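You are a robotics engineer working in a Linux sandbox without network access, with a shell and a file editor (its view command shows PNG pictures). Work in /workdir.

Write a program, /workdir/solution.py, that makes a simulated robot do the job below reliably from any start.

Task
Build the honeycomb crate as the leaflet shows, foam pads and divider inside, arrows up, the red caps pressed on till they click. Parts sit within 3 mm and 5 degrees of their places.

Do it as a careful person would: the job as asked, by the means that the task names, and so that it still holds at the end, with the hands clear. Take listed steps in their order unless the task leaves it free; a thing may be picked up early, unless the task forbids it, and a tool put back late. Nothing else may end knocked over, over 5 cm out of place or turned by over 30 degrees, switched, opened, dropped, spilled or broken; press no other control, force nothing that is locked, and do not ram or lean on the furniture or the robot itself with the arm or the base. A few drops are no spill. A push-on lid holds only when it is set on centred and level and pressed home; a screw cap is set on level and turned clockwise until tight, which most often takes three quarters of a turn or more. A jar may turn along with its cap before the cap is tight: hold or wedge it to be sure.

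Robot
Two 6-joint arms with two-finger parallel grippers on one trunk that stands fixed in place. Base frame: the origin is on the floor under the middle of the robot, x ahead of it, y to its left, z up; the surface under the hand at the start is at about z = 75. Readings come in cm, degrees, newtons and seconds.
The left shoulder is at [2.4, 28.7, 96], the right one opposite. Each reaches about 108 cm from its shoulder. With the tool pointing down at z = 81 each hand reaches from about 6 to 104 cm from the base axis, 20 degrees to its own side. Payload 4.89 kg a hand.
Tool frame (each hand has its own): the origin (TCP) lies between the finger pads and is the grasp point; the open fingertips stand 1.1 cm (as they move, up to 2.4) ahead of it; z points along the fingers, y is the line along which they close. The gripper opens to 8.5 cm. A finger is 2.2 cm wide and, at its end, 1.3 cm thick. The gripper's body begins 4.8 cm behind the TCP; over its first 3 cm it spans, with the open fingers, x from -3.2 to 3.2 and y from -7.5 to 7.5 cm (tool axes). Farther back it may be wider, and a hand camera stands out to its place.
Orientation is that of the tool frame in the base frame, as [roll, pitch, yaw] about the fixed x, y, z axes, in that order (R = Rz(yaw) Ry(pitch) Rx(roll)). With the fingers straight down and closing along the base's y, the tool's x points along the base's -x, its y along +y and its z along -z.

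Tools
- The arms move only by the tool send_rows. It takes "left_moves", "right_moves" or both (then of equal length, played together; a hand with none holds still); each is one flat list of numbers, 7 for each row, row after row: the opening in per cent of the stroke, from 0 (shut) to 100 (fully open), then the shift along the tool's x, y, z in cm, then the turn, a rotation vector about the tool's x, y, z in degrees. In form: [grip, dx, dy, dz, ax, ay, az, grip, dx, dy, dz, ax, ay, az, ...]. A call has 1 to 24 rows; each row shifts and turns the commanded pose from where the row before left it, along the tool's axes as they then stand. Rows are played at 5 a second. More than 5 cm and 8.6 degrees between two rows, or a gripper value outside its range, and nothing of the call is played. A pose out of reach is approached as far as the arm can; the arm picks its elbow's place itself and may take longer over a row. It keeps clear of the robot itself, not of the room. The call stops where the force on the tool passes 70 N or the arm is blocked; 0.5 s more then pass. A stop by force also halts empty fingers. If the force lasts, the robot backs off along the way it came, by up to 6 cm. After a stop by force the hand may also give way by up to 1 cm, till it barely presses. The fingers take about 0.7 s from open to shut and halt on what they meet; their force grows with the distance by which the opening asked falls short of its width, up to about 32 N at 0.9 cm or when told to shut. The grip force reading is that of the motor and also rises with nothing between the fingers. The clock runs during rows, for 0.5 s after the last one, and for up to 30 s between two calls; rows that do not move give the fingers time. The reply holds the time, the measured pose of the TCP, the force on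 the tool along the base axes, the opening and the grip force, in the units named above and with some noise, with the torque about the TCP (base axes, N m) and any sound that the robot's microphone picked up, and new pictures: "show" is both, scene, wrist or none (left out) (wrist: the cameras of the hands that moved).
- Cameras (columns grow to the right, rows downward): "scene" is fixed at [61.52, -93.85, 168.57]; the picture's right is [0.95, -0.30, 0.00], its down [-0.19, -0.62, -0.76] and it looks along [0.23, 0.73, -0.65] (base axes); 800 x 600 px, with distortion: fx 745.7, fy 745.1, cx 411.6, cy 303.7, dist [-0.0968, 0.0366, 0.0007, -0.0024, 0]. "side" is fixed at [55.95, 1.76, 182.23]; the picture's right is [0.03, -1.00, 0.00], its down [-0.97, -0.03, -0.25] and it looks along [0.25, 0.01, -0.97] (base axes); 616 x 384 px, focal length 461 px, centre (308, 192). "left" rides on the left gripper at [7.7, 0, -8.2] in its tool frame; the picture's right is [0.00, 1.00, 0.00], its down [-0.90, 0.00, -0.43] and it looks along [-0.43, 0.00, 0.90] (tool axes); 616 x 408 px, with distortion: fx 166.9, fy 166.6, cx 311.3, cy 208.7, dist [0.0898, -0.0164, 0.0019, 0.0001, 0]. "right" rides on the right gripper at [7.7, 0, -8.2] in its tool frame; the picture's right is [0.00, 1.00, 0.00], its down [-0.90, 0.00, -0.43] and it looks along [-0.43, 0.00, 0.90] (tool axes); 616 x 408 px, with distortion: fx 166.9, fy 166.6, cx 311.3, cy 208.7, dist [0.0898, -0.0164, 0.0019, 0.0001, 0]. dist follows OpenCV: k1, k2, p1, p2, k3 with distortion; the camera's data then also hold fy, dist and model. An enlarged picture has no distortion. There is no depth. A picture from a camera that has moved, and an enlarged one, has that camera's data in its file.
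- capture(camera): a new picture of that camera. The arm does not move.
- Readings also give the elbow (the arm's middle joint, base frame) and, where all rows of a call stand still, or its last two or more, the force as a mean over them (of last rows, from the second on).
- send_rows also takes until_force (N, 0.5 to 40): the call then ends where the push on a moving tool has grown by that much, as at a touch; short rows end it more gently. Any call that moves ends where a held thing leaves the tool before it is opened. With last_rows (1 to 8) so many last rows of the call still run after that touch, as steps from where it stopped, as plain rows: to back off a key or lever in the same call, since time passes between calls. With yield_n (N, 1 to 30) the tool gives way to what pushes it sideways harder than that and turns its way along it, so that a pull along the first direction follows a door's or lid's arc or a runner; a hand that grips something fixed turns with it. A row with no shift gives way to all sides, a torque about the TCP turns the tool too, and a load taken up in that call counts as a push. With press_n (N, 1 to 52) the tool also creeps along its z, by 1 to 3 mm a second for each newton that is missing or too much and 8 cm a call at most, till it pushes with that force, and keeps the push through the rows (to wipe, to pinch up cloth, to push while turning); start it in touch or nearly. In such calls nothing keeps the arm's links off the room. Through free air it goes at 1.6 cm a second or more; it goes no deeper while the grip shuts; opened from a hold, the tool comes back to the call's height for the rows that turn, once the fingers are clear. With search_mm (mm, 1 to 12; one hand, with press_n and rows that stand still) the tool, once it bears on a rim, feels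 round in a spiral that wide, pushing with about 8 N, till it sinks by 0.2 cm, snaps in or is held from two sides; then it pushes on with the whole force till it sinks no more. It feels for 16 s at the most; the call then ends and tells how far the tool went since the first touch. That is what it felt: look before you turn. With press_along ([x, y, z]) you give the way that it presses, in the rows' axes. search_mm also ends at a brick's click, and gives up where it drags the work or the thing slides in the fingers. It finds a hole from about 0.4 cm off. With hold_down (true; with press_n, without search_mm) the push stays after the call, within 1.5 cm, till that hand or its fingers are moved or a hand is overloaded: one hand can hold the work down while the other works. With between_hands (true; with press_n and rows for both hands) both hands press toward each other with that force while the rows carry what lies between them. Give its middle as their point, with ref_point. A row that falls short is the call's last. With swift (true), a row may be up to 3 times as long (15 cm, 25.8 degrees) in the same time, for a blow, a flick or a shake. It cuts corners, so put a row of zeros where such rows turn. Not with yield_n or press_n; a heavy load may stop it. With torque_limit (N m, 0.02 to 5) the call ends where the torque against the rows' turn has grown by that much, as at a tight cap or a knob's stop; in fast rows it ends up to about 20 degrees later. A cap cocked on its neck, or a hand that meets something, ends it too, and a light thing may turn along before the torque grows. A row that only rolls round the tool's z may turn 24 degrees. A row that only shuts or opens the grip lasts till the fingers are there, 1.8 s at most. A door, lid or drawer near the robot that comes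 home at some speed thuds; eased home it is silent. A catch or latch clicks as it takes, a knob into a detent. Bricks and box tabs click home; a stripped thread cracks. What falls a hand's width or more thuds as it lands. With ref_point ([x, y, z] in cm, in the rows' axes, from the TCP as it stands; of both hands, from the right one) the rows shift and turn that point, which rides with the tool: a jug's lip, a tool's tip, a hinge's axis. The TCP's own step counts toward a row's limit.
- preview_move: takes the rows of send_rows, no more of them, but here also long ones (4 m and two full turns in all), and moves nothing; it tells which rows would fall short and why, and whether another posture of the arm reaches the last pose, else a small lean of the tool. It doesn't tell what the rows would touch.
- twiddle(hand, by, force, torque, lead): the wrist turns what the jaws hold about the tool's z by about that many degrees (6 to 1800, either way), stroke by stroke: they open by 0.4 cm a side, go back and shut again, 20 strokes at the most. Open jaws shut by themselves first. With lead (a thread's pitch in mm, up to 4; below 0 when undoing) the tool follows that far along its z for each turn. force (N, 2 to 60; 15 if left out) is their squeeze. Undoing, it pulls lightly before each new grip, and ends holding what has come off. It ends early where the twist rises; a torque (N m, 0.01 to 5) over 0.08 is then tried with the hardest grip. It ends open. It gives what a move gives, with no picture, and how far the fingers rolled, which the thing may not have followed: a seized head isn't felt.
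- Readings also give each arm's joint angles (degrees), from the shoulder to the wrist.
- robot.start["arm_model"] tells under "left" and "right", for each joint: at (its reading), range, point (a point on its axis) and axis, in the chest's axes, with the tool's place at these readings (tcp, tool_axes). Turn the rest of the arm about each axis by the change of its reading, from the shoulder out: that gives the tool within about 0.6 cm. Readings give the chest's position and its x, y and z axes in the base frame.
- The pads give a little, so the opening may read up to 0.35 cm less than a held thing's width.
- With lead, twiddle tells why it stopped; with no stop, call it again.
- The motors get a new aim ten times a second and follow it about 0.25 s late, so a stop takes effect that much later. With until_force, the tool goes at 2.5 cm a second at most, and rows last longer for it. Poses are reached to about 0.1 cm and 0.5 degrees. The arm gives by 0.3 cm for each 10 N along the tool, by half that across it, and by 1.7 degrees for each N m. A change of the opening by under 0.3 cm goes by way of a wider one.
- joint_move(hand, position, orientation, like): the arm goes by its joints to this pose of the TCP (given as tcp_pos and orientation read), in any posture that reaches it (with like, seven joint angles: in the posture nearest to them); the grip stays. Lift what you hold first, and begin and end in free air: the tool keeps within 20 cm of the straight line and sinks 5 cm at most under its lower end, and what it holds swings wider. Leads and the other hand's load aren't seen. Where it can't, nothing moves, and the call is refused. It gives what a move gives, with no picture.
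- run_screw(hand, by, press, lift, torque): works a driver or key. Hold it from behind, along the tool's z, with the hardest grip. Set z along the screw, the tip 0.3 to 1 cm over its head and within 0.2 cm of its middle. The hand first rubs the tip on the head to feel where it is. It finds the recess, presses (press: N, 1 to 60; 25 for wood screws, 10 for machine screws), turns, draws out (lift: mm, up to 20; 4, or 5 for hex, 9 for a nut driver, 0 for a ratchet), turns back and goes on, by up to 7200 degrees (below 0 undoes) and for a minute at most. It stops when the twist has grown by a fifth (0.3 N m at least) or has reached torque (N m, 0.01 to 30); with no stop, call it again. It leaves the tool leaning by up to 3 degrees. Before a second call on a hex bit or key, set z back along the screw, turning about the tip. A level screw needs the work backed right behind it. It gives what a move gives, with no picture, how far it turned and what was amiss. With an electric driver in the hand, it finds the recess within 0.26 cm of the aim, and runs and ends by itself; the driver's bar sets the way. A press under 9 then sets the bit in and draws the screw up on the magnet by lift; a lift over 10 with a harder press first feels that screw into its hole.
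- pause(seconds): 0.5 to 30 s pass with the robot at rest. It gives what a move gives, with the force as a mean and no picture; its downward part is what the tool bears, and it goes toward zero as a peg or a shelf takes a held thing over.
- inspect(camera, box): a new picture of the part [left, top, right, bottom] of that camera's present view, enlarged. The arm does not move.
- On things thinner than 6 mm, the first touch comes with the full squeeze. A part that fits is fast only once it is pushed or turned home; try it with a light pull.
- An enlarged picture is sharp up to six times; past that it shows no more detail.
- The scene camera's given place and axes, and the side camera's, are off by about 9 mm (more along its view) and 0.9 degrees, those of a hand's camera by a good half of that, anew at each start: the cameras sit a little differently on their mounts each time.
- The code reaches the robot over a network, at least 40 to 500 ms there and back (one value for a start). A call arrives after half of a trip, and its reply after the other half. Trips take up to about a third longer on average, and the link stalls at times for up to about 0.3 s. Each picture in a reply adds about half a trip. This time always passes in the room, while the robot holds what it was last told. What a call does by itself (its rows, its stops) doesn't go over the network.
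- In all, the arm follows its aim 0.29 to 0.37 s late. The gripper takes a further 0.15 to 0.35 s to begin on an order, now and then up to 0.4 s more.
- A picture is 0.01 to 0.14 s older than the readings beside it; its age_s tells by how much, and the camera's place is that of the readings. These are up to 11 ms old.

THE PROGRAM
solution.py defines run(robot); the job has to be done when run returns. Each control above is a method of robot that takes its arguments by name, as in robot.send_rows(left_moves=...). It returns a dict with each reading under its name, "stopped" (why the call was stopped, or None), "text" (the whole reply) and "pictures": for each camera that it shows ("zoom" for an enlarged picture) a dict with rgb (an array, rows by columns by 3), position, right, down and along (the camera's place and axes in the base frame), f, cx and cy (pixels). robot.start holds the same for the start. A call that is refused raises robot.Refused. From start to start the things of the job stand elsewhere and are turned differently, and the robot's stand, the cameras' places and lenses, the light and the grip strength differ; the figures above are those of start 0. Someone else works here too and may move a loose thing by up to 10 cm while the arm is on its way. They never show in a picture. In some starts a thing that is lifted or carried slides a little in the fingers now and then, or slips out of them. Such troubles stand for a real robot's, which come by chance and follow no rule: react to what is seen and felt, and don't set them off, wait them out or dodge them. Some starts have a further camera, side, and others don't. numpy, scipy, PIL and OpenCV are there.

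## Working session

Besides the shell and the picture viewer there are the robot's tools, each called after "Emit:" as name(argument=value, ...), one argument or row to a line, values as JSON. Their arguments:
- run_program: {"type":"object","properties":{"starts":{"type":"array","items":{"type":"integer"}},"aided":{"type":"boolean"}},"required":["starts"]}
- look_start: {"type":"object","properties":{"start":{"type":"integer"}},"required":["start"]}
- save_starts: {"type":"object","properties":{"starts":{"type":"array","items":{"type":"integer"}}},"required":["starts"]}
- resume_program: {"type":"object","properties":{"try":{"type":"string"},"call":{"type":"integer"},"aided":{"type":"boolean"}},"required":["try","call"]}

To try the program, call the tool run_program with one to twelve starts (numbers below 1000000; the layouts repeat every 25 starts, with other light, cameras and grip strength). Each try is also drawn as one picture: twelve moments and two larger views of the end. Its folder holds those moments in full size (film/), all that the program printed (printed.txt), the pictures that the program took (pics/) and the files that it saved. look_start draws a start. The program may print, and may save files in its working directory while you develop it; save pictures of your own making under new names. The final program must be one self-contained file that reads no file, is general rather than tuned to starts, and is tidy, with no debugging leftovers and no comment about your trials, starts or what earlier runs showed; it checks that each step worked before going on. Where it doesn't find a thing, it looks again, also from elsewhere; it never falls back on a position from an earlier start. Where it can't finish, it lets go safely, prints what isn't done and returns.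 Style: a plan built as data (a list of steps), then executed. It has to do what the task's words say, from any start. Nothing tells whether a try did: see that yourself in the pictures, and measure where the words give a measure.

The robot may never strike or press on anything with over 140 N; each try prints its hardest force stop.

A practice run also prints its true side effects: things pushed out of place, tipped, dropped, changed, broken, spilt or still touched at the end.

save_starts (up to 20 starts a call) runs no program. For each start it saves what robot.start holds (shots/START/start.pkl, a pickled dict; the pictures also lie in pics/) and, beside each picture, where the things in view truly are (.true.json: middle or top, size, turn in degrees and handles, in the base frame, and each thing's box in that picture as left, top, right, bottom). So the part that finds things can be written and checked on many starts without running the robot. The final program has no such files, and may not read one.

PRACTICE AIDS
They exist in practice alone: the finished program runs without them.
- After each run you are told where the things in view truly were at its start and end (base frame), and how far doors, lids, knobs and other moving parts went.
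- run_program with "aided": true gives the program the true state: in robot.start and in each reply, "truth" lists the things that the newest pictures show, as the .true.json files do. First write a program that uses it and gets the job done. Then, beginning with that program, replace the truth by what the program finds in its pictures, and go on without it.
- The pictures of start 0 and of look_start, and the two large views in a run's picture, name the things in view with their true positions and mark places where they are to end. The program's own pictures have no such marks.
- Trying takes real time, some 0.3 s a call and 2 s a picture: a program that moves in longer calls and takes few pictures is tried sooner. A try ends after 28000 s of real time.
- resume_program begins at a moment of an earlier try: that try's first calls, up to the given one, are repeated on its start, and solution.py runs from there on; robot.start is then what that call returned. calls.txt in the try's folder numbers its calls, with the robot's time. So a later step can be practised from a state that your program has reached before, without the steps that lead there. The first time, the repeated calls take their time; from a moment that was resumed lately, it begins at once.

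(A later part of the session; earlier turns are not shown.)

```bash
cd /workdir; sed -n 1,40p src/f_cell.py; echo ...; sed -n 95,518p src/f_cell.py
```

```text
# ---------------------------------------------------------------- the work cell: ways and looks

BENCH_GUESS = 75.0
TALLEST = 14.0              # no part on the bench stands higher
BENCH_IN_FRONT = 18.5       # from the base to safely past the bench's edge
ROOM_ON_THE_LEFT = 53.7     # from the base to the room's wall
ROOM_ON_THE_RIGHT = 48.0    # from the base to the things of another job
ROOM_BEHIND = 28.0          # from the base to where the leaflets may stand
ELBOW_ROOM = 2.0            # that a working hand leaves to the one that watches
INLAND = 20.0               # loads are carried this far behind the bench's edge


def around(point, radius, height=0.0):
    """Points that outline a round region."""
    return np.array(barrel((radius, -height / 2), (radius, height / 2), sides=8)) + point


class Passage:
    """The room that one hand has for a move, with or without a load."""

    def __init__(self, hand, obstacles, openings, load=None):
        self.hand, self.obstacles, self.openings, self.load = hand, obstacles, set(openings), load
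        self.least_slack = min(-0.4, hand.slack(hand.pose[None])[0] - 0.4)

    def gaps(self, poses):
        """The distance from all obstacles at each pose; far below zero out of reach."""
        bodies = [self.hand.body(poses, opening) for opening in self.openings]
        if self.load:
            bodies.append(self.load.thing.shape.solids.at(poses @ self.load.hold))
        gaps = np.min([body.gaps(self.obstacles) for body in bodies], axis=0)
        return np.where(self.hand.slack(poses) > self.least_slack, gaps, -99.0)

    def least_gap(self, waypoints):
        legs = [between(a, b, 1.5, 4.0) for a, b in zip(waypoints, waypoints[1:])]
        poses = np.concatenate([waypoints[:1], *legs])
        return self.gaps(poses).min() if self.hand.slack(poses).min() > self.least_slack else -99.0

    def freed(self, pose):
        """The pose lifted till the load is out of its guides."""
        poses = lifted(np.arange(3, 14, 0.5)) @ pose
...
            if gap > 0.4 and cost(ends, gap) < lowest:
                best, lowest = waypoints, cost(ends, gap)
        for index in RANDOM.integers(len(pairs), size=150) if pairs and not best else ():
            waypoints = self.detour(*pairs[index][0])
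            gap = self.least_gap(waypoints)
            if gap > 0.4 and cost(waypoints, gap) < lowest:
                best, lowest = waypoints, cost(waypoints, gap)
        return best


class Cell:
    """What is known of the bench, and how the hands get about over it and look at it."""

    def __init__(self, robot):
        self.link = Link(robot)
        self.hands = [Hand(self.link, side) for side in ('left', 'right')]
        self.base, self.things, self.fixtures = None, [], []
        self.bench = BENCH_GUESS

    def other(self, hand):
        return self.hands[hand is self.hands[0]]

    def nearer_hand(self, point):
        return min(self.hands, key=lambda hand: np.linalg.norm(hand.shoulder - point))

    def solids(self, *without):
        things = [thing for thing in [self.base, *self.things] if thing and thing not in without]
        return self.fixtures + [thing.boxes for thing in things
                                if thing.state in ('loose', 'built')]

    def level(self, point):
        """The height of the highest known thing around a point."""
        corners = Boxes.join(self.solids()).corners().reshape(-1, 3)
        return corners[(np.abs(corners - point)[:, :2] < 14).all(1), 2].max(initial=self.bench)

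    def floor_under(self, point):
        depth = Boxes.join(self.solids()).first_hits(point, -UP[None])[0]
        return max(self.bench, point[2] - depth)

    def room(self):
        """The bench, what borders on it, and all space that a part not yet found may take."""
        lost = [thing for thing in self.things if thing.state == 'lost']
        charted = self.fixtures and not lost
        spans = [(self.front, 200, -150, 150, 0, self.bench + (0 if charted else TALLEST))]
        for thing in lost:
            x, y, z = thing.middle
            top = min(z + thing.shape.size[2] / 2, self.bench + 22,
                      self.level(thing.middle) + 2 * thing.shape.radius)
            spans += [(x - 12, x + 12, y - 12, y + 12, 0, top)]
        if self.base:
            y = self.base.pose[1, 3]
            spans += [(-50, 200, y + ROOM_ON_THE_LEFT, 150, 0, 200),
                      (self.front, 200, -150, y - ROOM_ON_THE_RIGHT, 0, self.bench + TALLEST)]
        return Boxes.spanning(*spans)

    @property
    def front(self):
        return self.base.pose[0, 3] - BENCH_IN_FRONT if self.base else 30.0

    @property
    def leaflets(self):
        foot = shift(self.base.pose[0, 3] + ROOM_BEHIND, self.base.pose[1, 3], self.bench)
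        return Boxes.spanning((0, 30, -90, 28, 0, 40)).at(foot @ turn(y=20))

    def passage(self, hand, *openings):
        other = self.other(hand)
        obstacles = [self.room(), other.boxes, *other.burden(other.pose), *self.solids()]
        return Passage(hand, Boxes.join(obstacles), [round(hand.opening, 1), *openings], hand.load)

    def prospect(self, hand, thing, openings, load=None):
        """The room that a hand will have to work on a thing, while the other hand watches."""
        watcher = self.other(hand)
        body = watcher.boxes_at(self.lookout(watcher), WIDE)
        obstacles = [self.room(), Boxes(body.frames, body.half + ELBOW_ROOM)]
        return Passage(hand, Boxes.join(obstacles + self.solids(thing)), openings, load)

    def over_base(self, point):
        return (np.abs(apply(inv(self.base.pose), point)[:2]) < BASE.size[:2] / 2).all()

    def inland_route(self, passage, goal):
        """Waypoints, if any, that keep a load back from the edge over which it could fall."""
        start, load = passage.hand.pose, passage.load

        def behind(pose):
            lack = self.front + INLAND - apply(pose @ load.hold, load.thing.shape.middle)[0]
            return [shift(lack) @ pose] if lack > 4 else []

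        if not load or np.linalg.norm((goal - start)[:2, 3]) < 10:
            return []
        low = shift(z=1.5) @ start
        way, room = [low, *behind(low)], min(2, passage.gaps(low[None])[0])
        if len(way) < 2 or passage.least_gap(way) < max(0.6, room - 0.1):
            way = []
        for stop in [*behind(goal), goal]:
            leg = passage.route(way[-1] if way else start, stop)
            if not leg:
                return []
            way += leg
        return way

    def travel(self, hand, goal, opening=WIDE):
        """Takes the hand to a pose; empty fingers take the opening on the way."""
        opening = hand.grip if hand.load else opening
        if max(difference(hand.pose, goal)) < 0.7 and hand.grip == opening:
            return
        passage = self.passage(hand, *[] if hand.load else [opening])
        waypoints = self.inland_route(passage, goal) or passage.route(hand.pose, goal)
        if not waypoints and passage.column(goal):
            end = next((end for end in passage.exits(hand.pose) if passage.route(end, goal)), None)
            if end is not None:
                hand.feel(end, force=10)
                waypoints = passage.route(hand.pose, goal)
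        if not waypoints:
            raise Blocked(f'there is no free way for the {hand.side} hand')
        hand.grip = opening
        if hand.move(*waypoints):
            raise Blocked(f'the {hand.side} hand was stopped on its way')
        if difference(waypoints[-1], goal)[0] > 0.1 and hand.feel(goal, force=10):
            hand.feel(shift(z=1.5) @ hand.pose, force=20)

    def park(self, hand):
        self.travel(hand, shift(52, 32 * hand.sign, self.bench + 33) @ leaning(0, 0))

    def park_empty_hands(self):
        """Tries each hand twice, as one may be in the way of the other."""
        for hand in self.hands * 2:
            if not hand.load:
                with suppress(Blocked):
                    self.park(hand)

    def lookout(self, hand):
        """A pose well back on the hand's own side, with its camera on the crate."""
        crate = apply(self.base.home, (0, 0, WALL_HEIGHT))
        return viewpoint(crate, -45 * hand.sign, 35, 46, above=3)

    def watch(self, hand):
        self.travel(hand, self.lookout(hand))

    def picture(self, hand, points):
        return hand.picture(points, Boxes.join([arm.boxes for arm in self.hands]))

    def look(self, point, radius, count):
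        hand = self.nearer_hand(point)
        self.watch(self.other(hand))
        return self.survey(hand, point, radius, count)

    def survey(self, hand, point, radius, count):
        """Views of a region from sides that differ as much as reach and the way of sight allow."""
        near = max(19.0, 1.6 * radius)
        poses = np.array([viewpoint(point, azimuth, tilt, distance)
                          for azimuth in range(-120, 121, 20) for tilt in (0, 12, 24, 36, 46)
                          for distance in (near, near + 6, near + 13)])
        room = self.passage(hand, WIDE).gaps(poses), hand.body(poses, WIDE).gaps(self.leaflets)
        poses = poses[np.min([*room, hand.slack(poses)], axis=0) > 2.5]
        eyes = (poses @ CAMERA)[:, :3, 3]
        rays = unit(eyes - point)
        spots = around(point + UP, radius / 2)[::2]
        solids = Boxes.join([self.other(hand).boxes, *self.solids()])
        merit = np.array([(solids.first_hits(eye, spots - eye) > 1).mean() for eye in eyes])
        merit += rays[:, 2] - 0.012 * np.linalg.norm(eyes - point, axis=1)
        merit += RANDOM.uniform(0, 0.05, len(eyes))
        novelty, views = np.full(len(eyes), 0.55), []
        region = around(point, radius, min(radius, 12))
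        for _ in range(min(count + 3, len(poses))):
            best = np.argmax(merit + novelty)
            novelty = np.minimum(novelty, np.linalg.norm(rays - rays[best], axis=1))
            merit[best] = -9
            try:
                self.travel(hand, poses[best])
            except Trouble:
                continue
            views.append(self.picture(hand, region))
            if len(views) == count:
                break
        if len(views) < 2:
            views += [self.picture(arm, region) for arm in self.hands]
        return views


# ---------------------------------------------------------------- finding the parts

STATIONS = [(10, 30), (17, 3), (-2, -28), (13, -27), (22, 30), (0, 22), (6, -20), (5, -38)]


def resting(shape, centre, extent, floor, step):
    """Poses of a shape that stands on the floor, on a grid around the centre."""
    xs, ys = (np.arange(-half, half + step, step) for half in extent)
    count = 1 if shape is CAP else round(6.3 * shape.radius / shape.turns / step / 1.3)
    count = 12 if shape is POST else count
    yaws = np.arange(count) * 360 / shape.turns / count
    x, y, yaw = (grid.ravel() for grid in np.meshgrid(xs + centre[0], ys + centre[1], yaws))
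    return twist(np.c_[x, y, 0 * x + floor, 0 * x, 0 * x, yaw]).astype(np.float32)


class Finder(Cell):
    """Finds the base and the parts, at the start and whenever one has gone astray."""

    def glimpse_base(self):
        """The hand whose camera first sees the base, and roughly where that is."""
        for ahead, aside, hand in itertools.product((72, 55), (8, 30), self.hands):
            spot = np.array([ahead, aside * hand.sign, self.bench])
            self.travel(hand, viewpoint(spot, 0, 12, 40))
            matcher = Matcher(BASE, [self.picture(hand, np.zeros((0, 3)))])
            seeds = resting(BASE, spot, (25, 40), self.bench + DECK_HEIGHT, 1.5)
            fits = matcher.discover(matcher.shortlist(seeds, 0.7, 500), (2, 2, 2, 0, 0, 8), 4)
            if fits and fits[0].sure:
                return hand, fits[0].pose @ turn(z=180 * (fits[0].pose[1, 0] < 0))
            self.park(hand)
        raise Trouble('the base is not to be seen')

    def calibrate_on(self, hand, base):
        stations = [(0, 25, 24, 20, 0), (-75, 28, 24, 20, 9), (-95, 0, 24, 20, -9),
                    (-30, -12, 27, 20, 0), (0, 3, 22, 30, 12), (75, 0, 24, 20, 0),
                    (60, 18, 25, 20, -8), (-45, 35, 50, -5, 0)]
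        deck = apply(base, block(-14, 14, -10.7, 10.7, -1, 1))
        views = []
        for azimuth, tilt, distance, above, aside in stations:
            pose = viewpoint(base[:3, 3], azimuth * hand.sign, tilt, distance, above)
            with suppress(Trouble):
                self.travel(hand, pose @ shift(y=aside * hand.sign))
                views.append(self.picture(hand, deck))
        self.park(hand)
        if len(views) < 5:
            raise Trouble(f'the {hand.side} hand cannot get a good look at the base')
        return calibrate(hand.camera, views, base)

    def find_base(self):
        """Finds the base, and calibrates both cameras on it till they agree."""
        for hand in self.hands:
            self.park(hand)
        for _ in range(3):
            hand, rough = self.glimpse_base()
            first = self.calibrate_on(hand, rough)
            second = self.calibrate_on(self.other(hand), first.pose)
            apart, _ = difference(first.pose, second.pose)
            if min(first.edges, second.edges) > 0.7 and apart < 0.3:
                pose = midway(first.pose, second.pose)
                self.base, self.bench = Thing(BASE, pose, pose, 'built'), pose[2, 3] - DECK_HEIGHT
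                return
        raise Trouble('the two cameras do not agree on where the base is')

    def vacant(self, shape, poses, overlap=0.4):
        """At which of the poses the shape leaves room for the known parts, lean as these may."""
        known = [(thing.shape.core if thing.state == 'built' else thing.shape.foot).at(thing.pose)
                 for thing in [self.base, *self.things] if thing.state in ('loose', 'built')]
        return shape.core.at(poses).gaps(Boxes.join(known), far=0.0) > -overlap

    def spot(self, shape, views, centre):
        """Yields fits of parts of a shape, not yet known, that stand upright around the centre."""
        held_up = shape in STANDING
        step = {LID: 1.5, PAD: 1.2, POST: 0.9}.get(shape, 0.7)
        spread = (step * 1.3, step * 1.3, 0, 0, 0, {CAP: 0, POST: 25}.get(shape, 8))
        seeds = resting(shape, centre, (17, 15), self.bench + held_up * HOLDER_HEIGHT, step)
        seeds = Matcher(shape, views, self.solids()).shortlist(seeds, step / 2, 4000)
        while len(seeds):
            matcher = Matcher(shape, views, self.solids())
            seeds = matcher.shortlist(seeds[self.vacant(shape, seeds)], step / 2, 4000)
            fits = [fit for fit in matcher.discover(seeds, spread, 4)
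                    if fit.good and self.vacant(shape, fit.pose)[0]]
            if not fits:
                return
            yield fits[0]

    def stations(self):
        """Points to look at, which together cover the bench on both sides of the base."""
        return [self.base.pose[:3, 3] + (x, y, 2 - DECK_HEIGHT) for x, y in STATIONS]

    def could_rest(self, fit):
        """Whether a part would stay as the fit has it: lying on the bench, or touching another."""
        shape = fit.shape
        points = apply(fit.pose, shape.vertices)
        floor = min(points[:, 2].min(), self.bench + HOLDER_HEIGHT)
        feet = points[points[:, 2] < max(floor, self.bench) + 0.4] - apply(fit.pose, shape.middle)
        lies = ((feet @ spun(8)[:, :3, 0].T).max(0, initial=-1) > 0).all()
        return lies or shape.solids.at(fit.pose).gaps(Boxes.join(self.solids()))[0] < 0.3

    def credit(self, fit):
        return fit.merit() - 0.2 * fit.count * (not self.could_rest(fit))

    def laid_flat(self, shape, pose):
        """The pose tipped onto the nearest of the part's sides, on whatever is below it."""
        middle, axis = apply(pose, shape.middle), pose[:3, np.abs(pose[2, :3]).argmax()]
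        tipping = unit(np.cross(axis, UP * axis[2])) * math.degrees(math.acos(min(1, abs(axis[2]))))
        pose = shift(*middle) @ turn(*tipping) @ shift(*-middle) @ pose
        return shift(z=self.floor_under(middle) - apply(pose, shape.vertices)[:, 2].min()) @ pose

    def scrutinise(self, fit):
        """The fit again, from closer views of its own."""
        shape = fit.shape
        views = self.look(apply(fit.pose, shape.middle), shape.radius + 3, 3)
        matcher = Matcher(shape, views, self.solids())
        swing = min(30, 50 / shape.radius)
        free = matcher.fit(fit.pose, (0.8, 0.8, 0.8, swing, swing, swing), tries=3000)
        flat = matcher.fit(self.laid_flat(shape, free.pose), (1.2, 1.2, 0, 0, 0, swing))
        level = matcher.fit(fit.pose, (0.8, 0.8, 0, 0, 0, swing / 2))
        doubts = (flat, 0), (level, 0.05 * (tilt_of(fit.pose) > 0.1)), (free, 0.05)
        fit, _ = max(doubts, key=lambda pair: self.credit(pair[0]) - pair[1] * pair[0].count)
        return matcher.right_way(max([fit, *matcher.look_alikes(fit.pose)], key=Fit.merit))

    def find_parts(self, needed):
        """Looks over the bench till all the needed parts are found."""
        def missing(shape):
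            return needed.count(shape) - sum(thing.shape is shape for thing in self.things)

        for point in self.stations() * 2:
            if not any(map(missing, needed)):
                break
            views = self.look(point, 18, 4)
            for shape in (LID, PAD, CAP, POST, LONG_WALL, DIVIDER, SHORT_WALL):
                if shape is SHORT_WALL and missing(LONG_WALL) + missing(DIVIDER):
                    continue
                for fit in itertools.islice(self.spot(shape, views, point), missing(shape)):
                    if fit.likely and (not fit.sure or fit.pose[2, 2] < 0):
                        fit = self.scrutinise(fit)
                    if not (fit.sure and self.vacant(shape, fit.pose)[0]):
                        break
                    self.things.append(Thing(shape, fit.pose, shape.upright(fit.pose)))
        lacking = sorted({shape.name for shape in needed if missing(shape)})
        if lacking:
            raise Trouble(f'not found on the bench: {", ".join(lacking)}')
        self.add_fixtures()

    def add_fixtures(self):
        """Notes the holder and the rack, which lie under the posts and the boards."""
        for thing in self.things:
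            if thing.shape is POST:
                spans = (-3, 3, -3, 3, -HOLDER_HEIGHT, 0), (-0.5, 0.5, -0.5, 0.5, 0, PEG_HEIGHT)
            elif thing.shape in BOARDS:
                spans = [(-11, 11, -2, 2, -HOLDER_HEIGHT, 0)]
                spans += [(-9, 9, 0.7 * side, 1.2 * side, 0, RACK_HEIGHT) for side in (1, -1)]
            else:
                continue
            self.fixtures.append(Boxes.spanning(*spans).at(thing.home))

    def strewn(self, shape, centre, count):
        """Random poses in which a part may have come down on what stands around the centre."""
        cells = np.mgrid[-80:80, -80:80].reshape(2, -1).T * 0.5
        eye = np.r_[centre[:2], 1e4]
        rays = np.c_[cells, np.full(len(cells), self.bench - eye[2])]
        depth = Boxes.join(self.solids()).first_hits(eye, rays).clip(max=1)
        relief = (eye[2] + depth * rays[:, 2]).reshape(160, 160).astype(np.float32)
        sides = twist([[0, 0, 0, x, y, 0] for x, y in
                       ((0, 0), (0, 0), (180, 0), (90, 0), (-90, 0), (0, 90), (0, -90))])
        points = np.r_[shape.points[:50], shape.coats[0][1][:24]] - shape.middle
        size, batches = 10000, []
        for _ in range(count // size):
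            tilt = unit(RANDOM.normal(size=(size, 2))) * 60 * RANDOM.uniform(size=(size, 1)) ** 2
            spot = RANDOM.uniform(-1, 1, (size, 6)) * (17, 17, 0, 0, 0, 180)
            poses = twist(spot) @ twist(np.pad(tilt, ((0, 0), (3, 1))))
            poses = (poses @ RANDOM.choice(sides, size)).astype(np.float32)
            x, y, z = Matcher.turned(poses, points) + poses[:, :3, 3].T[..., None]
            lifts = np.sort(relief[(2 * x + 80).astype(int), (2 * y + 80).astype(int)] - z)
            poses[:, 2, 3] = lifts[np.arange(size), -RANDOM.choice((1, 2, 6), size)]
            batches.append(shift(*centre[:2]) @ poses @ shift(*-shape.middle))
        return np.concatenate(batches).astype(np.float32)

    def stray_edges(self, shape, views, centre):
        """Frames along straight edges that the views agree on and that no known thing has."""
        ends = np.concatenate([one.cross(two, shape.colour)
                               for one, two in itertools.permutations(views, 2)])
        spans = ends[:, 1] - ends[:, 0]
        lengths = np.linalg.norm(spans, axis=1)
        usable = (3 < lengths) & (lengths < 2 * shape.radius) & (ends[..., 2] > self.bench).all(1)
        usable &= (np.abs(ends - centre) < 22).all((1, 2))
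        frames = framed(ends[usable].mean(1), unit(spans[usable]))
        probes = Boxes.spanning((0,) * 6).at(frames)
        frames = frames[probes.gaps(Boxes.join(self.solids()), far=1.0) > 0.3]
        stick = (-1.8, 1.8, -0.01, 0.01, -0.01, 0.01)
        matcher = Matcher(Shape('edge', shape.colour, [block(*stick)], [stick], 0.3), views,
                          self.solids())
        return frames[np.argsort(-matcher.edge_share(frames, 0.05, ...))[:100]]

    def trace(self, thing, views, centre):
        """The fit of a lost part that lies in any way around the centre; or None."""
        shape = thing.shape
        matcher = Matcher(shape, views, self.solids())
        spread = (1, 1, 1, *[min(30, 70 / shape.radius)] * 3)
        hints = [thing.pose, thing.home]
        if thing.place is not None:
            hints.append(self.base.pose @ thing.place)
        fits = [matcher.fit(hint, spread) for hint in hints]
        if not any(fit.sure and self.could_rest(fit) and self.vacant(shape, fit.pose)[0]
                   for fit in fits):
            for seeds in (self.strewn(shape, centre, 300000),
                          shape.laid_along(self.stray_edges(shape, views, centre), 3000)):
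                seeds = matcher.shortlist(seeds, 0.5, 5000)
                seeds = matcher.breed(seeds, lambda poses: self.vacant(shape, poses, 0.7))
                fits += matcher.discover(seeds, spread, 5)
            fits += itertools.islice(self.spot(shape, views, centre), 1)
        fits = [fit for fit in fits if fit.good and self.vacant(shape, fit.pose)[0]]
        return max(fits, key=self.credit, default=None)

    def audit(self, views):
        """Notes which of the loose parts in view have been knocked askew, or knocked away."""
        for thing in self.things:
            if thing.state != 'loose' or thing.shape is CAP:
                continue
            matcher = Matcher(thing.shape, views, self.solids(thing))
            fit = matcher.judge(thing.pose)
            standing = thing.shape in STANDING and tilt_of(thing.pose) < 20
            if standing and fit.count > 100 and not fit.sure:
                spread = (2, 0.3, 0.2, 16, 1, 2)
                spread = (0.3, 0.3, 0.3, 20, 20, 10) if thing.shape is POST else spread
                askew = matcher.fit(thing.pose, spread, thing.pose, 3000)
                if askew.edges > 0.45 and askew.beats(fit, 0.12):
                    fit, thing.pose = askew, askew.pose
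            if fit.count > 150 and fit.edges < 0.55:
                thing.state = 'lost'

    def relocate(self, thing):
        """Looks for a part that has been moved or dropped, first where it was last."""
        shape, last = thing.shape, thing.middle
        last[2] = self.floor_under(last + 40 * UP) + 2
        stations = sorted(self.stations(), key=lambda point: np.linalg.norm(point - last))
        for point in [last, last, *stations[:5]]:
            views = self.look(point, 16, 4)
            self.audit(views)
            fit = self.trace(thing, views, point)
            fit = fit and fit.likely and self.scrutinise(fit)
            if fit and fit.sure and self.vacant(shape, fit.pose)[0]:
                thing.pose = shape.upright(fit.pose) if shape in (PAD, DIVIDER) else fit.pose
                thing.state = 'loose'
                return self.audit(views)
        raise Trouble(f'the {shape.name} is not to be found', 4)
```

Emit:
run_program(
  starts=[623415,734516,845617,956718,167819,278920,389021,490122,501223,612324,723425,834526],
)

```text
start 623415: the program ran to its end; ended at 1288 s after 640 calls; force stops 0; side effects: none; picture: runs/050_start623415/film.png
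truly, at the start (base frame, cm): corner post middle [90.5, -16.0, 82.1], turned -90.0 degrees; corner post middle [90.5, -20.0, 82.1], turned 0.0 degrees; corner post middle [89.5, -25.0, 82.1], turned 90.0 degrees; corner post middle [89.5, -31.0, 82.1], turned 180.0 degrees; short wall middle [66.4, -24.5, 80.8], turned -90.0 degrees; short wall middle [69.7, -24.5, 80.8], turned -90.0 degrees; white divider middle [73.0, -24.5, 80.0], turned -90.0 degrees; long wall middle [76.3, -24.5, 80.8], turned -90.0 degrees; long wall middle [79.6, -24.5, 80.8], turned -90.0 degrees; foam pad middle [89.3, 28.2, 76.0], turned -87.0 degrees; foam pad middle [96.6, 29.1, 76.0], turned -91.0 degrees; crate lid middle [73.7, 36.8, 77.2], turned -82.0 degrees; corner cap middle [94.3, 16.3, 75.9], turned -9.0 degrees; corner cap middle [90.8, 11.2, 75.9], turned 4.0 degrees; corner cap middle [90.0, -0.6, 75.9], turned 0.0 degrees; corner cap middle [96.8, -0.3, 75.9], turned 33.0 degrees
truly, at the end (base frame, cm): corner post middle [81.8, 14.0, 86.6], turned 179.0 degrees; corner post middle [68.5, -5.9, 86.6], turned 0.0 degrees; corner post middle [81.8, -5.9, 86.6], turned 90.0 degrees; corner post middle [68.5, 14.0, 86.6], turned -90.0 degrees; short wall middle [75.2, -6.4, 85.3], turned -180.0 degrees; short wall middle [75.1, 14.6, 85.3], turned 0.0 degrees; white divider middle [75.1, 4.0, 84.5], turned -90.0 degrees; long wall middle [68.0, 4.1, 85.3], turned -90.0 degrees; long wall middle [82.3, 4.1, 85.3], turned -90.0 degrees; foam pad middle [78.9, 4.1, 81.3], turned -90.0 degrees; foam pad middle [71.5, 4.0, 81.3], turned -90.0 degrees; crate lid middle [75.2, 4.0, 92.5], turned -90.0 degrees; corner cap middle [68.0, 14.5, 92.7], turned -19.0 degrees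; corner cap middle [82.4, 14.6, 92.7], turned -12.0 degrees; corner cap middle [68.0, -6.5, 92.7], turned -2.0 degrees; corner cap middle [82.4, -6.5, 92.7], turned 9.0 degrees
the divider is not where it was; trying again
the divider is not where it was; trying again
The crate is built.

start 734516: the program ran to its end; ended at 1054 s after 553 calls; force stops 0; side effects: none; picture: runs/050_start734516/film.png
truly, at the start (base frame, cm): corner post middle [90.5, -16.0, 82.1], turned -90.0 degrees; corner post middle [90.5, -20.0, 82.1], turned 0.0 degrees; corner post middle [89.5, -25.0, 82.1], turned 90.0 degrees; corner post middle [89.5, -31.0, 82.1], turned 180.0 degrees; short wall middle [66.4, -24.5, 80.8], turned -90.0 degrees; short wall middle [69.7, -24.5, 80.8], turned -90.0 degrees; white divider middle [73.0, -24.5, 80.0], turned -90.0 degrees; long wall middle [76.3, -24.5, 80.8], turned -90.0 degrees; long wall middle [79.6, -24.5, 80.8], turned -90.0 degrees; foam pad middle [88.8, 32.0, 76.0], turned -83.0 degrees; foam pad middle [97.0, 31.0, 76.0], turned -90.0 degrees; crate lid middle [72.1, 34.1, 77.2], turned -90.0 degrees; corner cap middle [90.1, 12.0, 75.9], turned 20.0 degrees; corner cap middle [95.9, 5.9, 75.9], turned -19.0 degrees; corner cap middle [91.6, -0.5, 75.9], turned -2.0 degrees; corner cap middle [91.3, -6.3, 75.9], turned -15.0 degrees
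truly, at the end (base frame, cm): corner post middle [81.9, 14.1, 86.6], turned 180.0 degrees; corner post middle [68.5, -5.9, 86.6], turned 0.0 degrees; corner post middle [81.8, -5.9, 86.6], turned 90.0 degrees; corner post middle [68.5, 14.1, 86.6], turned -90.0 degrees; short wall middle [75.1, -6.4, 85.3], turned 180.0 degrees; short wall middle [75.2, 14.6, 85.3], turned 180.0 degrees; white divider middle [75.1, 4.2, 84.5], turned -90.0 degrees; long wall middle [68.0, 4.1, 85.3], turned -90.0 degrees; long wall middle [82.4, 4.1, 85.3], turned -90.0 degrees; foam pad middle [78.8, 4.0, 81.3], turned -90.0 degrees; foam pad middle [71.6, 4.1, 81.3], turned -90.0 degrees; crate lid middle [75.2, 4.1, 92.5], turned -90.0 degrees; corner cap middle [82.4, 14.6, 92.7], turned 0.0 degrees; corner cap middle [68.0, 14.6, 92.7], turned -30.0 degrees; corner cap middle [82.3, -6.4, 92.7], turned -26.0 degrees; corner cap middle [68.0, -6.4, 92.7], turned -2.0 degrees
The crate is built.

start 845617: the program ran to its end; ended at 1112 s after 543 calls; force stops 0; side effects: none; picture: runs/050_start845617/film.png
truly, at the start (base frame, cm): corner post middle [90.5, -16.0, 82.1], turned -90.0 degrees; corner post middle [90.5, -20.0, 82.1], turned 0.0 degrees; corner post middle [89.5, -25.0, 82.1], turned 90.0 degrees; corner post middle [89.5, -31.0, 82.1], turned 180.0 degrees; short wall middle [66.4, -24.5, 80.8], turned -90.0 degrees; short wall middle [69.7, -24.5, 80.8], turned -90.0 degrees; white divider middle [73.0, -24.5, 80.0], turned -90.0 degrees; long wall middle [76.3, -24.5, 80.8], turned -90.0 degrees; long wall middle [79.6, -24.5, 80.8], turned -90.0 degrees; foam pad middle [89.2, 28.9, 76.0], turned -97.0 degrees; foam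 pad middle [97.8, 31.8, 76.0], turned -100.0 degrees; crate lid middle [73.6, 34.3, 77.2], turned -85.0 degrees; corner cap middle [92.0, 14.1, 75.9], turned -1.0 degrees; corner cap middle [93.8, 7.5, 75.9], turned -25.0 degrees; corner cap middle [93.4, 1.6, 75.9], turned 24.0 degrees; corner cap middle [90.1, -4.8, 75.9], turned -26.0 degrees
truly, at the end (base frame, cm): corner post middle [81.7, 14.0, 86.6], turned 177.0 degrees; corner post middle [68.4, -5.9, 86.6], turned 0.0 degrees; corner post middle [81.7, -5.9, 86.6], turned 90.0 degrees; corner post middle [68.5, 14.0, 86.6], turned -90.0 degrees; short wall middle [75.1, -6.4, 85.3], turned 0.0 degrees; short wall middle [75.1, 14.6, 85.3], turned 0.0 degrees; white divider middle [75.1, 4.2, 84.5], turned -90.0 degrees; long wall middle [67.9, 4.1, 85.3], turned -90.0 degrees; long wall middle [82.3, 4.1, 85.3], turned -90.0 degrees; foam pad middle [78.8, 4.1, 81.3], turned -90.0 degrees; foam pad middle [71.3, 4.1, 81.3], turned -90.0 degrees; crate lid middle [75.0, 4.0, 92.5], turned -90.0 degrees; corner cap middle [82.3, 14.6, 92.7], turned -8.0 degrees; corner cap middle [67.9, 14.6, 92.7], turned -39.0 degrees; corner cap middle [67.9, -6.4, 92.7], turned 80.0 degrees; corner cap middle [82.3, -6.4, 92.7], turned -14.0 degrees
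The crate is built.

start 956718: the program ran to its end; ended at 1403 s after 601 calls; force stops 0; side effects: none; picture: runs/050_start956718/film.png
truly, at the start (base frame, cm): corner post middle [90.5, -16.0, 82.1], turned -90.0 degrees; corner post middle [90.5, -20.0, 82.1], turned 0.0 degrees; corner post middle [89.5, -25.0, 82.1], turned 90.0 degrees; corner post middle [89.5, -31.0, 82.1], turned 180.0 degrees; short wall middle [66.4, -24.5, 80.8], turned -90.0 degrees; short wall middle [69.7, -24.5, 80.8], turned -90.0 degrees; white divider middle [73.0, -24.5, 80.0], turned -90.0 degrees; long wall middle [76.3, -24.5, 80.8], turned -90.0 degrees; long wall middle [79.6, -24.5, 80.8], turned -90.0 degrees; foam pad middle [87.9, 28.0, 76.0], turned -77.0 degrees; foam pad middle [97.7, 28.9, 76.0], turned -86.0 degrees; crate lid middle [72.8, 34.4, 77.2], turned -91.0 degrees; corner cap middle [89.8, 16.3, 75.9], turned 3.0 degrees; corner cap middle [90.1, 10.1, 75.9], turned 25.0 degrees; corner cap middle [92.3, 0.5, 75.9], turned 0.0 degrees; corner cap middle [89.9, -5.7, 75.9], turned -16.0 degrees
truly, at the end (base frame, cm): corner post middle [81.7, -5.9, 86.6], turned 90.0 degrees; corner post middle [68.5, -5.9, 86.6], turned 1.0 degrees; corner post middle [81.7, 14.0, 86.6], turned 179.0 degrees; corner post middle [68.4, 14.0, 86.6], turned -90.0 degrees; short wall middle [75.1, -6.4, 85.3], turned 180.0 degrees; short wall middle [75.1, 14.6, 85.3], turned -180.0 degrees; white divider middle [75.1, 4.2, 84.5], turned -90.0 degrees; long wall middle [67.9, 4.1, 85.3], turned -90.0 degrees; long wall middle [82.3, 4.1, 85.3], turned -90.0 degrees; foam pad middle [78.8, 4.0, 81.3], turned -89.0 degrees; foam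 pad middle [71.4, 4.2, 81.3], turned -89.0 degrees; crate lid middle [75.1, 4.0, 92.5], turned -90.0 degrees; corner cap middle [82.3, 14.6, 92.7], turned -9.0 degrees; corner cap middle [67.9, -6.4, 92.7], turned 48.0 degrees; corner cap middle [67.9, 14.6, 92.7], turned -7.0 degrees; corner cap middle [82.3, -6.5, 92.7], turned -3.0 degrees
the cap is not where it was; trying again
The crate is built.

start 167819: the program ran to its end; ended at 1067 s after 545 calls; force stops 0; side effects: none; picture: runs/050_start167819/film.png
truly, at the start (base frame, cm): corner post middle [90.5, -16.0, 82.1], turned -90.0 degrees; corner post middle [90.5, -20.0, 82.1], turned 0.0 degrees; corner post middle [89.5, -25.0, 82.1], turned 90.0 degrees; corner post middle [89.5, -31.0, 82.1], turned 180.0 degrees; short wall middle [66.4, -24.5, 80.8], turned -90.0 degrees; short wall middle [69.7, -24.5, 80.8], turned -90.0 degrees; white divider middle [73.0, -24.5, 80.0], turned -90.0 degrees; long wall middle [76.3, -24.5, 80.8], turned -90.0 degrees; long wall middle [79.6, -24.5, 80.8], turned -90.0 degrees; foam pad middle [89.5, 31.0, 76.0], turned -82.0 degrees; foam pad middle [97.7, 31.9, 76.0], turned -89.0 degrees; crate lid middle [74.3, 35.2, 77.2], turned -92.0 degrees; corner cap middle [92.8, 16.8, 75.9], turned -39.0 degrees; corner cap middle [95.5, 11.1, 75.9], turned -13.0 degrees; corner cap middle [93.3, 5.6, 75.9], turned -3.0 degrees; corner cap middle [98.7, 5.0, 75.9], turned -6.0 degrees
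truly, at the end (base frame, cm): corner post middle [81.8, -6.1, 86.6], turned 92.0 degrees; corner post middle [68.6, -6.1, 86.6], turned -4.0 degrees; corner post middle [81.8, 13.9, 86.6], turned -180.0 degrees; corner post middle [68.6, 13.9, 86.6], turned -90.0 degrees; short wall middle [75.2, -6.7, 85.3], turned -180.0 degrees; short wall middle [75.2, 14.4, 85.3], turned 0.0 degrees; white divider middle [75.2, 3.8, 84.5], turned -90.0 degrees; long wall middle [68.1, 4.0, 85.3], turned -90.0 degrees; long wall middle [82.4, 4.0, 85.3], turned -90.0 degrees; foam pad middle [78.8, 4.0, 81.3], turned -90.0 degrees; foam pad middle [71.4, 4.0, 81.3], turned -90.0 degrees; crate lid middle [75.2, 3.9, 92.5], turned -90.0 degrees; corner cap middle [68.0, 14.4, 92.7], turned -49.0 degrees; corner cap middle [82.4, 14.5, 92.7], turned 10.0 degrees; corner cap middle [68.0, -6.6, 92.7], turned -16.0 degrees; corner cap middle [82.4, -6.6, 92.7], turned 2.0 degrees
The crate is built.

start 278920: the program ran to its end; ended at 1822 s after 741 calls; force stops 0; side effects: none; picture: runs/050_start278920/film.png
truly, at the start (base frame, cm): corner post middle [90.5, -16.0, 82.1], turned -90.0 degrees; corner post middle [90.5, -20.0, 82.1], turned 0.0 degrees; corner post middle [89.5, -25.0, 82.1], turned 90.0 degrees; corner post middle [89.5, -31.0, 82.1], turned 180.0 degrees; short wall middle [66.4, -24.5, 80.8], turned -90.0 degrees; short wall middle [69.7, -24.5, 80.8], turned -90.0 degrees; white divider middle [73.0, -24.5, 80.0], turned -90.0 degrees; long wall middle [76.3, -24.5, 80.8], turned -90.0 degrees; long wall middle [79.6, -24.5, 80.8], turned -90.0 degrees; foam pad middle [90.7, 32.6, 76.0], turned -90.0 degrees;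 foam pad middle [97.8, 33.4, 76.0], turned -93.0 degrees; crate lid middle [74.8, 34.5, 77.2], turned -85.0 degrees; corner cap middle [90.8, 13.3, 75.9], turned 9.0 degrees; corner cap middle [91.3, 6.2, 75.9], turned -26.0 degrees; corner cap middle [95.3, 0.5, 75.9], turned 11.0 degrees; corner cap middle [92.6, -7.9, 75.9], turned 38.0 degrees
truly, at the end (base frame, cm): corner post middle [81.8, -5.9, 86.6], turned 87.0 degrees; corner post middle [68.4, -5.9, 86.6], turned 1.0 degrees; corner post middle [81.7, 14.0, 86.6], turned 180.0 degrees; corner post middle [68.5, 14.0, 86.6], turned -90.0 degrees; short wall middle [75.1, -6.4, 85.3], turned -180.0 degrees; short wall middle [75.1, 14.6, 85.3], turned 180.0 degrees; white divider middle [75.1, 4.1, 84.5], turned -90.0 degrees; long wall middle [82.3, 4.1, 85.3], turned -90.0 degrees; long wall middle [67.9, 4.0, 85.3], turned -90.0 degrees; foam pad middle [78.8, 4.1, 81.3], turned -90.0 degrees; foam pad middle [71.5, 4.1, 81.3], turned -90.0 degrees; crate lid middle [75.1, 4.0, 92.5], turned -90.0 degrees; corner cap middle [67.9, 14.5, 92.7], turned 1.0 degrees; corner cap middle [82.3, 14.5, 92.7], turned -38.0 degrees; corner cap middle [82.3, -6.4, 92.7], turned 178.0 degrees; corner cap middle [67.9, -6.5, 92.7], turned 103.0 degrees
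the cap slipped out of the fingers; trying again
the post slipped out of the fingers; trying again
the post is not where it was; trying again
the post is not where it was; trying again
the post is not where it was; trying again
the cap is not where it was left; trying again
The crate is built.

start 389021: the program ran to its end; ended at 1276 s after 655 calls; force stops 0; side effects: none; picture: runs/050_start389021/film.png
truly, at the start (base frame, cm): corner post middle [90.5, -16.0, 82.1], turned -90.0 degrees; corner post middle [90.5, -20.0, 82.1], turned 0.0 degrees; corner post middle [89.5, -25.0, 82.1], turned 90.0 degrees; corner post middle [89.5, -31.0, 82.1], turned 180.0 degrees; short wall middle [66.4, -24.5, 80.8], turned -90.0 degrees; short wall middle [69.7, -24.5, 80.8], turned -90.0 degrees; white divider middle [73.0, -24.5, 80.0], turned -90.0 degrees; long wall middle [76.3, -24.5, 80.8], turned -90.0 degrees; long wall middle [79.6, -24.5, 80.8], turned -90.0 degrees; foam pad middle [89.7, 35.8, 76.0], turned -94.0 degrees; foam pad middle [98.2, 33.2, 76.0], turned -89.0 degrees; crate lid middle [75.1, 38.1, 77.2], turned -87.0 degrees; corner cap middle [92.7, 19.4, 75.9], turned -9.0 degrees; corner cap middle [92.4, 8.9, 75.9], turned 23.0 degrees; corner cap middle [92.7, 2.6, 75.9], turned -21.0 degrees; corner cap middle [91.3, -7.9, 75.9], turned 25.0 degrees
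truly, at the end (base frame, cm): corner post middle [81.7, -6.0, 86.6], turned 90.0 degrees; corner post middle [68.4, -6.0, 86.6], turned 0.0 degrees; corner post middle [81.7, 13.9, 86.6], turned -180.0 degrees; corner post middle [68.4, 13.9, 86.6], turned -89.0 degrees; short wall middle [75.0, 14.5, 85.3], turned -180.0 degrees; short wall middle [75.1, -6.5, 85.3], turned 0.0 degrees; white divider middle [75.1, 4.1, 84.5], turned -90.0 degrees; long wall middle [67.9, 4.0, 85.3], turned -90.0 degrees; long wall middle [82.3, 4.0, 85.3], turned -90.0 degrees; foam pad middle [78.9, 4.0, 81.3], turned -90.0 degrees; foam pad middle [71.3, 4.0, 81.3], turned -90.0 degrees; crate lid middle [75.1, 3.9, 92.5], turned -90.0 degrees; corner cap middle [67.9, 14.5, 92.7], turned -20.0 degrees; corner cap middle [82.3, 14.5, 92.7], turned 7.0 degrees; corner cap middle [67.9, -6.5, 92.7], turned 34.0 degrees; corner cap middle [82.3, -6.5, 92.7], turned 30.0 degrees
the short wall is caught; trying again
The crate is built.

start 490122: the program ran to its end; ended at 1365 s after 619 calls; force stops 0; side effects: none; picture: runs/050_start490122/film.png
truly, at the start (base frame, cm): corner post middle [90.5, -16.0, 82.1], turned -90.0 degrees; corner post middle [90.5, -20.0, 82.1], turned 0.0 degrees; corner post middle [89.5, -25.0, 82.1], turned 90.0 degrees; corner post middle [89.5, -31.0, 82.1], turned 180.0 degrees; short wall middle [66.4, -24.5, 80.8], turned -90.0 degrees; short wall middle [69.7, -24.5, 80.8], turned -90.0 degrees; white divider middle [73.0, -24.5, 80.0], turned -90.0 degrees; long wall middle [76.3, -24.5, 80.8], turned -90.0 degrees; long wall middle [79.6, -24.5, 80.8], turned -90.0 degrees; foam pad middle [89.5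, 33.9, 76.0], turned -87.0 degrees; foam pad middle [97.0, 31.0, 76.0], turned -90.0 degrees; crate lid middle [73.8, 36.0, 77.2], turned -90.0 degrees; corner cap middle [91.0, 13.8, 75.9], turned 10.0 degrees; corner cap middle [93.6, 7.8, 75.9], turned 1.0 degrees; corner cap middle [95.7, 1.7, 75.9], turned -20.0 degrees; corner cap middle [94.2, -4.1, 75.9], turned -9.0 degrees
truly, at the end (base frame, cm): corner post middle [81.8, 13.9, 86.6], turned -179.0 degrees; corner post middle [68.5, -6.0, 86.6], turned 0.0 degrees; corner post middle [81.8, -5.9, 86.6], turned 89.0 degrees; corner post middle [68.4, 14.0, 86.6], turned -90.0 degrees; short wall middle [75.1, -6.5, 85.3], turned -180.0 degrees; short wall middle [75.1, 14.5, 85.3], turned 180.0 degrees; white divider middle [75.1, 4.0, 84.5], turned -90.0 degrees; long wall middle [67.9, 4.0, 85.3], turned -90.0 degrees; long wall middle [82.3, 4.0, 85.3], turned -90.0 degrees; foam pad middle [78.8, 4.0, 81.3], turned -90.0 degrees; foam pad middle [71.5, 4.1, 81.3], turned -90.0 degrees; crate lid middle [75.2, 3.9, 92.5], turned -90.0 degrees; corner cap middle [67.9, 14.5, 92.7], turned 5.0 degrees; corner cap middle [68.0, -6.5, 92.7], turned 24.0 degrees; corner cap middle [82.3, 14.5, 92.7], turned -32.0 degrees; corner cap middle [82.3, -6.5, 92.7], turned 19.0 degrees
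the lid is not where it was; trying again
The crate is built.

start 501223: the program ran to its end; ended at 1355 s after 713 calls; force stops 0; side effects: none; picture: runs/050_start501223/film.png
truly, at the start (base frame, cm): corner post middle [90.5, -16.0, 82.1], turned -90.0 degrees; corner post middle [90.5, -20.0, 82.1], turned 0.0 degrees; corner post middle [89.5, -25.0, 82.1], turned 90.0 degrees; corner post middle [89.5, -31.0, 82.1], turned 180.0 degrees; short wall middle [66.4, -24.5, 80.8], turned -90.0 degrees; short wall middle [69.7, -24.5, 80.8], turned -90.0 degrees; white divider middle [73.0, -24.5, 80.0], turned -90.0 degrees; long wall middle [76.3, -24.5, 80.8], turned -90.0 degrees; long wall middle [79.6, -24.5, 80.8], turned -90.0 degrees; foam pad middle [86.8, 30.4, 76.0], turned -87.0 degrees; foam pad middle [95.9, 32.0, 76.0], turned -79.0 degrees; crate lid middle [73.2, 34.3, 77.2], turned -90.0 degrees; corner cap middle [89.8, 16.2, 75.9], turned -13.0 degrees; corner cap middle [91.3, 9.3, 75.9], turned 8.0 degrees; corner cap middle [91.6, 3.3, 75.9], turned -19.0 degrees; corner cap middle [97.0, -4.0, 75.9], turned -33.0 degrees
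truly, at the end (base frame, cm): corner post middle [81.8, 13.8, 86.6], turned -178.0 degrees; corner post middle [68.5, -6.1, 86.6], turned 0.0 degrees; corner post middle [81.8, -6.1, 86.6], turned 91.0 degrees; corner post middle [68.5, 13.8, 86.6], turned -90.0 degrees; short wall middle [75.1, 14.4, 85.3], turned 180.0 degrees; short wall middle [75.1, -6.6, 85.3], turned 0.0 degrees; white divider middle [75.1, 3.9, 84.5], turned -90.0 degrees; long wall middle [67.9, 3.9, 85.3], turned -90.0 degrees; long wall middle [82.3, 3.9, 85.3], turned -90.0 degrees; foam pad middle [78.8, 4.0, 81.3], turned -90.0 degrees; foam pad middle [71.5, 3.8, 81.3], turned -90.0 degrees; crate lid middle [75.1, 3.8, 92.5], turned -90.0 degrees; corner cap middle [82.3, 14.4, 92.7], turned -21.0 degrees; corner cap middle [67.9, 14.4, 92.7], turned -7.0 degrees; corner cap middle [82.3, -6.6, 92.7], turned -25.0 degrees; corner cap middle [68.0, -6.6, 92.7], turned -54.0 degrees
the cap is not where it was; trying again
the short wall is caught; trying again
The crate is built.

start 612324: the program ran to its end; ended at 1099 s after 554 calls; force stops 0; side effects: none; picture: runs/050_start612324/film.png
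truly, at the start (base frame, cm): corner post middle [90.5, -16.0, 82.1], turned -90.0 degrees; corner post middle [90.5, -20.0, 82.1], turned 0.0 degrees; corner post middle [89.5, -25.0, 82.1], turned 90.0 degrees; corner post middle [89.5, -31.0, 82.1], turned 180.0 degrees; short wall middle [66.4, -24.5, 80.8], turned -90.0 degrees; short wall middle [69.7, -24.5, 80.8], turned -90.0 degrees; white divider middle [73.0, -24.5, 80.0], turned -90.0 degrees; long wall middle [76.3, -24.5, 80.8], turned -90.0 degrees; long wall middle [79.6, -24.5, 80.8], turned -90.0 degrees; foam pad middle [89.0, 31.0, 76.0], turned -90.0 degrees; foam pad middle [97.0, 36.3, 76.0], turned -80.0 degrees; crate lid middle [75.5, 36.1, 77.2], turned -92.0 degrees; corner cap middle [91.0, 17.6, 75.9], turned -4.0 degrees; corner cap middle [96.4, 0.5, 75.9], turned 0.0 degrees; corner cap middle [91.4, 12.1, 75.9], turned -23.0 degrees; corner cap middle [91.2, -0.1, 75.9], turned 22.0 degrees
truly, at the end (base frame, cm): corner post middle [81.7, 14.1, 86.6], turned 179.0 degrees; corner post middle [68.4, -5.9, 86.6], turned 2.0 degrees; corner post middle [81.8, -5.8, 86.6], turned 86.0 degrees; corner post middle [68.5, 14.0, 86.6], turned -90.0 degrees; short wall middle [75.1, -6.3, 85.3], turned -180.0 degrees; short wall middle [75.1, 14.6, 85.3], turned 0.0 degrees; white divider middle [75.1, 4.0, 84.5], turned -90.0 degrees; long wall middle [67.9, 4.1, 85.3], turned -90.0 degrees; long wall middle [82.3, 4.1, 85.3], turned -90.0 degrees; foam pad middle [78.8, 4.0, 81.3], turned -90.0 degrees; foam pad middle [71.5, 4.1, 81.3], turned -90.0 degrees; crate lid middle [75.2, 4.0, 92.5], turned -90.0 degrees; corner cap middle [67.9, 14.6, 92.7], turned -11.0 degrees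; corner cap middle [82.3, 14.6, 92.7], turned -10.0 degrees; corner cap middle [67.9, -6.4, 92.7], turned -3.0 degrees; corner cap middle [82.3, -6.4, 92.7], turned 15.0 degrees
The crate is built.

start 723425: the program ran to its end; ended at 1014 s after 525 calls; force stops 0; side effects: none; picture: runs/050_start723425/film.png
truly, at the start (base frame, cm): corner post middle [90.5, -16.0, 82.1], turned -90.0 degrees; corner post middle [90.5, -20.0, 82.1], turned 0.0 degrees; corner post middle [89.5, -25.0, 82.1], turned 90.0 degrees; corner post middle [89.5, -31.0, 82.1], turned 180.0 degrees; short wall middle [66.4, -24.5, 80.8], turned -90.0 degrees; short wall middle [69.7, -24.5, 80.8], turned -90.0 degrees; white divider middle [73.0, -24.5, 80.0], turned -90.0 degrees; long wall middle [76.3, -24.5, 80.8], turned -90.0 degrees; long wall middle [79.6, -24.5, 80.8], turned -90.0 degrees; foam pad middle [89.0, 31.0, 76.0], turned -90.0 degrees; foam pad middle [97.9, 31.8, 76.0], turned -91.0 degrees; crate lid middle [75.2, 37.7, 77.2], turned -89.0 degrees; corner cap middle [91.2, 17.8, 75.9], turned -25.0 degrees; corner cap middle [91.8, 8.1, 75.9], turned -12.0 degrees; corner cap middle [91.0, 1.1, 75.9], turned 27.0 degrees; corner cap middle [93.0, -4.8, 75.9], turned 6.0 degrees
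truly, at the end (base frame, cm): corner post middle [81.8, -6.1, 86.6], turned 93.0 degrees; corner post middle [68.5, -6.0, 86.6], turned -2.0 degrees; corner post middle [81.8, 13.8, 86.6], turned -180.0 degrees; corner post middle [68.6, 13.9, 86.6], turned -90.0 degrees; short wall middle [75.1, -6.7, 85.3], turned 0.0 degrees; short wall middle [75.2, 14.4, 85.3], turned 0.0 degrees; white divider middle [75.2, 3.8, 84.5], turned -90.0 degrees; long wall middle [68.0, 3.9, 85.3], turned -90.0 degrees; long wall middle [82.3, 3.9, 85.3], turned -90.0 degrees; foam pad middle [78.9, 3.9, 81.3], turned -90.0 degrees; foam pad middle [71.4, 4.0, 81.3], turned -90.0 degrees; crate lid middle [75.2, 4.0, 92.5], turned -90.0 degrees; corner cap middle [68.0, 14.4, 92.7], turned -33.0 degrees; corner cap middle [82.4, 14.4, 92.7], turned -25.0 degrees; corner cap middle [68.0, -6.6, 92.7], turned 84.0 degrees; corner cap middle [82.4, -6.6, 92.7], turned 19.0 degrees
The crate is built.

start 834526: the program ran to its end; ended at 1594 s after 698 calls; force stops 0; side effects: none; picture: runs/050_start834526/film.png
truly, at the start (base frame, cm): corner post middle [90.5, -16.0, 82.1], turned -90.0 degrees; corner post middle [90.5, -20.0, 82.1], turned 0.0 degrees; corner post middle [89.5, -25.0, 82.1], turned 90.0 degrees; corner post middle [89.5, -31.0, 82.1], turned 180.0 degrees; short wall middle [66.4, -24.5, 80.8], turned -90.0 degrees; short wall middle [69.7, -24.5, 80.8], turned -90.0 degrees; white divider middle [73.0, -24.5, 80.0], turned -90.0 degrees; long wall middle [76.3, -24.5, 80.8], turned -90.0 degrees; long wall middle [79.6, -24.5, 80.8], turned -90.0 degrees; foam pad middle [86.3, 30.6, 76.0], turned -86.0 degrees; foam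 pad middle [95.5, 36.4, 76.0], turned -96.0 degrees; crate lid middle [71.5, 33.5, 77.2], turned -92.0 degrees; corner cap middle [89.2, 17.2, 75.9], turned 23.0 degrees; corner cap middle [92.6, 7.7, 75.9], turned -3.0 degrees; corner cap middle [95.2, 0.3, 75.9], turned 7.0 degrees; corner cap middle [91.9, -7.3, 75.9], turned -17.0 degrees
truly, at the end (base frame, cm): corner post middle [81.9, -5.9, 86.6], turned 89.0 degrees; corner post middle [68.6, -5.9, 86.6], turned 0.0 degrees; corner post middle [81.9, 14.0, 86.6], turned -180.0 degrees; corner post middle [68.6, 14.1, 86.6], turned -90.0 degrees; short wall middle [75.2, -6.4, 85.3], turned 0.0 degrees; short wall middle [75.2, 14.6, 85.3], turned 0.0 degrees; white divider middle [75.3, 4.0, 84.5], turned -90.0 degrees; long wall middle [68.1, 4.0, 85.3], turned -90.0 degrees; long wall middle [82.5, 4.1, 85.3], turned -90.0 degrees; foam pad middle [78.9, 4.1, 81.3], turned -88.0 degrees; foam pad middle [71.7, 4.0, 81.3], turned -89.0 degrees; crate lid middle [75.3, 4.0, 92.5], turned -90.0 degrees; corner cap middle [82.5, -6.4, 92.7], turned 175.0 degrees; corner cap middle [68.1, 14.6, 92.7], turned 12.0 degrees; corner cap middle [82.4, 14.6, 92.7], turned 24.0 degrees; corner cap middle [68.1, -6.5, 92.7], turned -11.0 degrees
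the cap slipped out of the fingers; trying again
the cap slipped out of the fingers; trying again
the cap is not where it was left; trying again
The crate is built.
```

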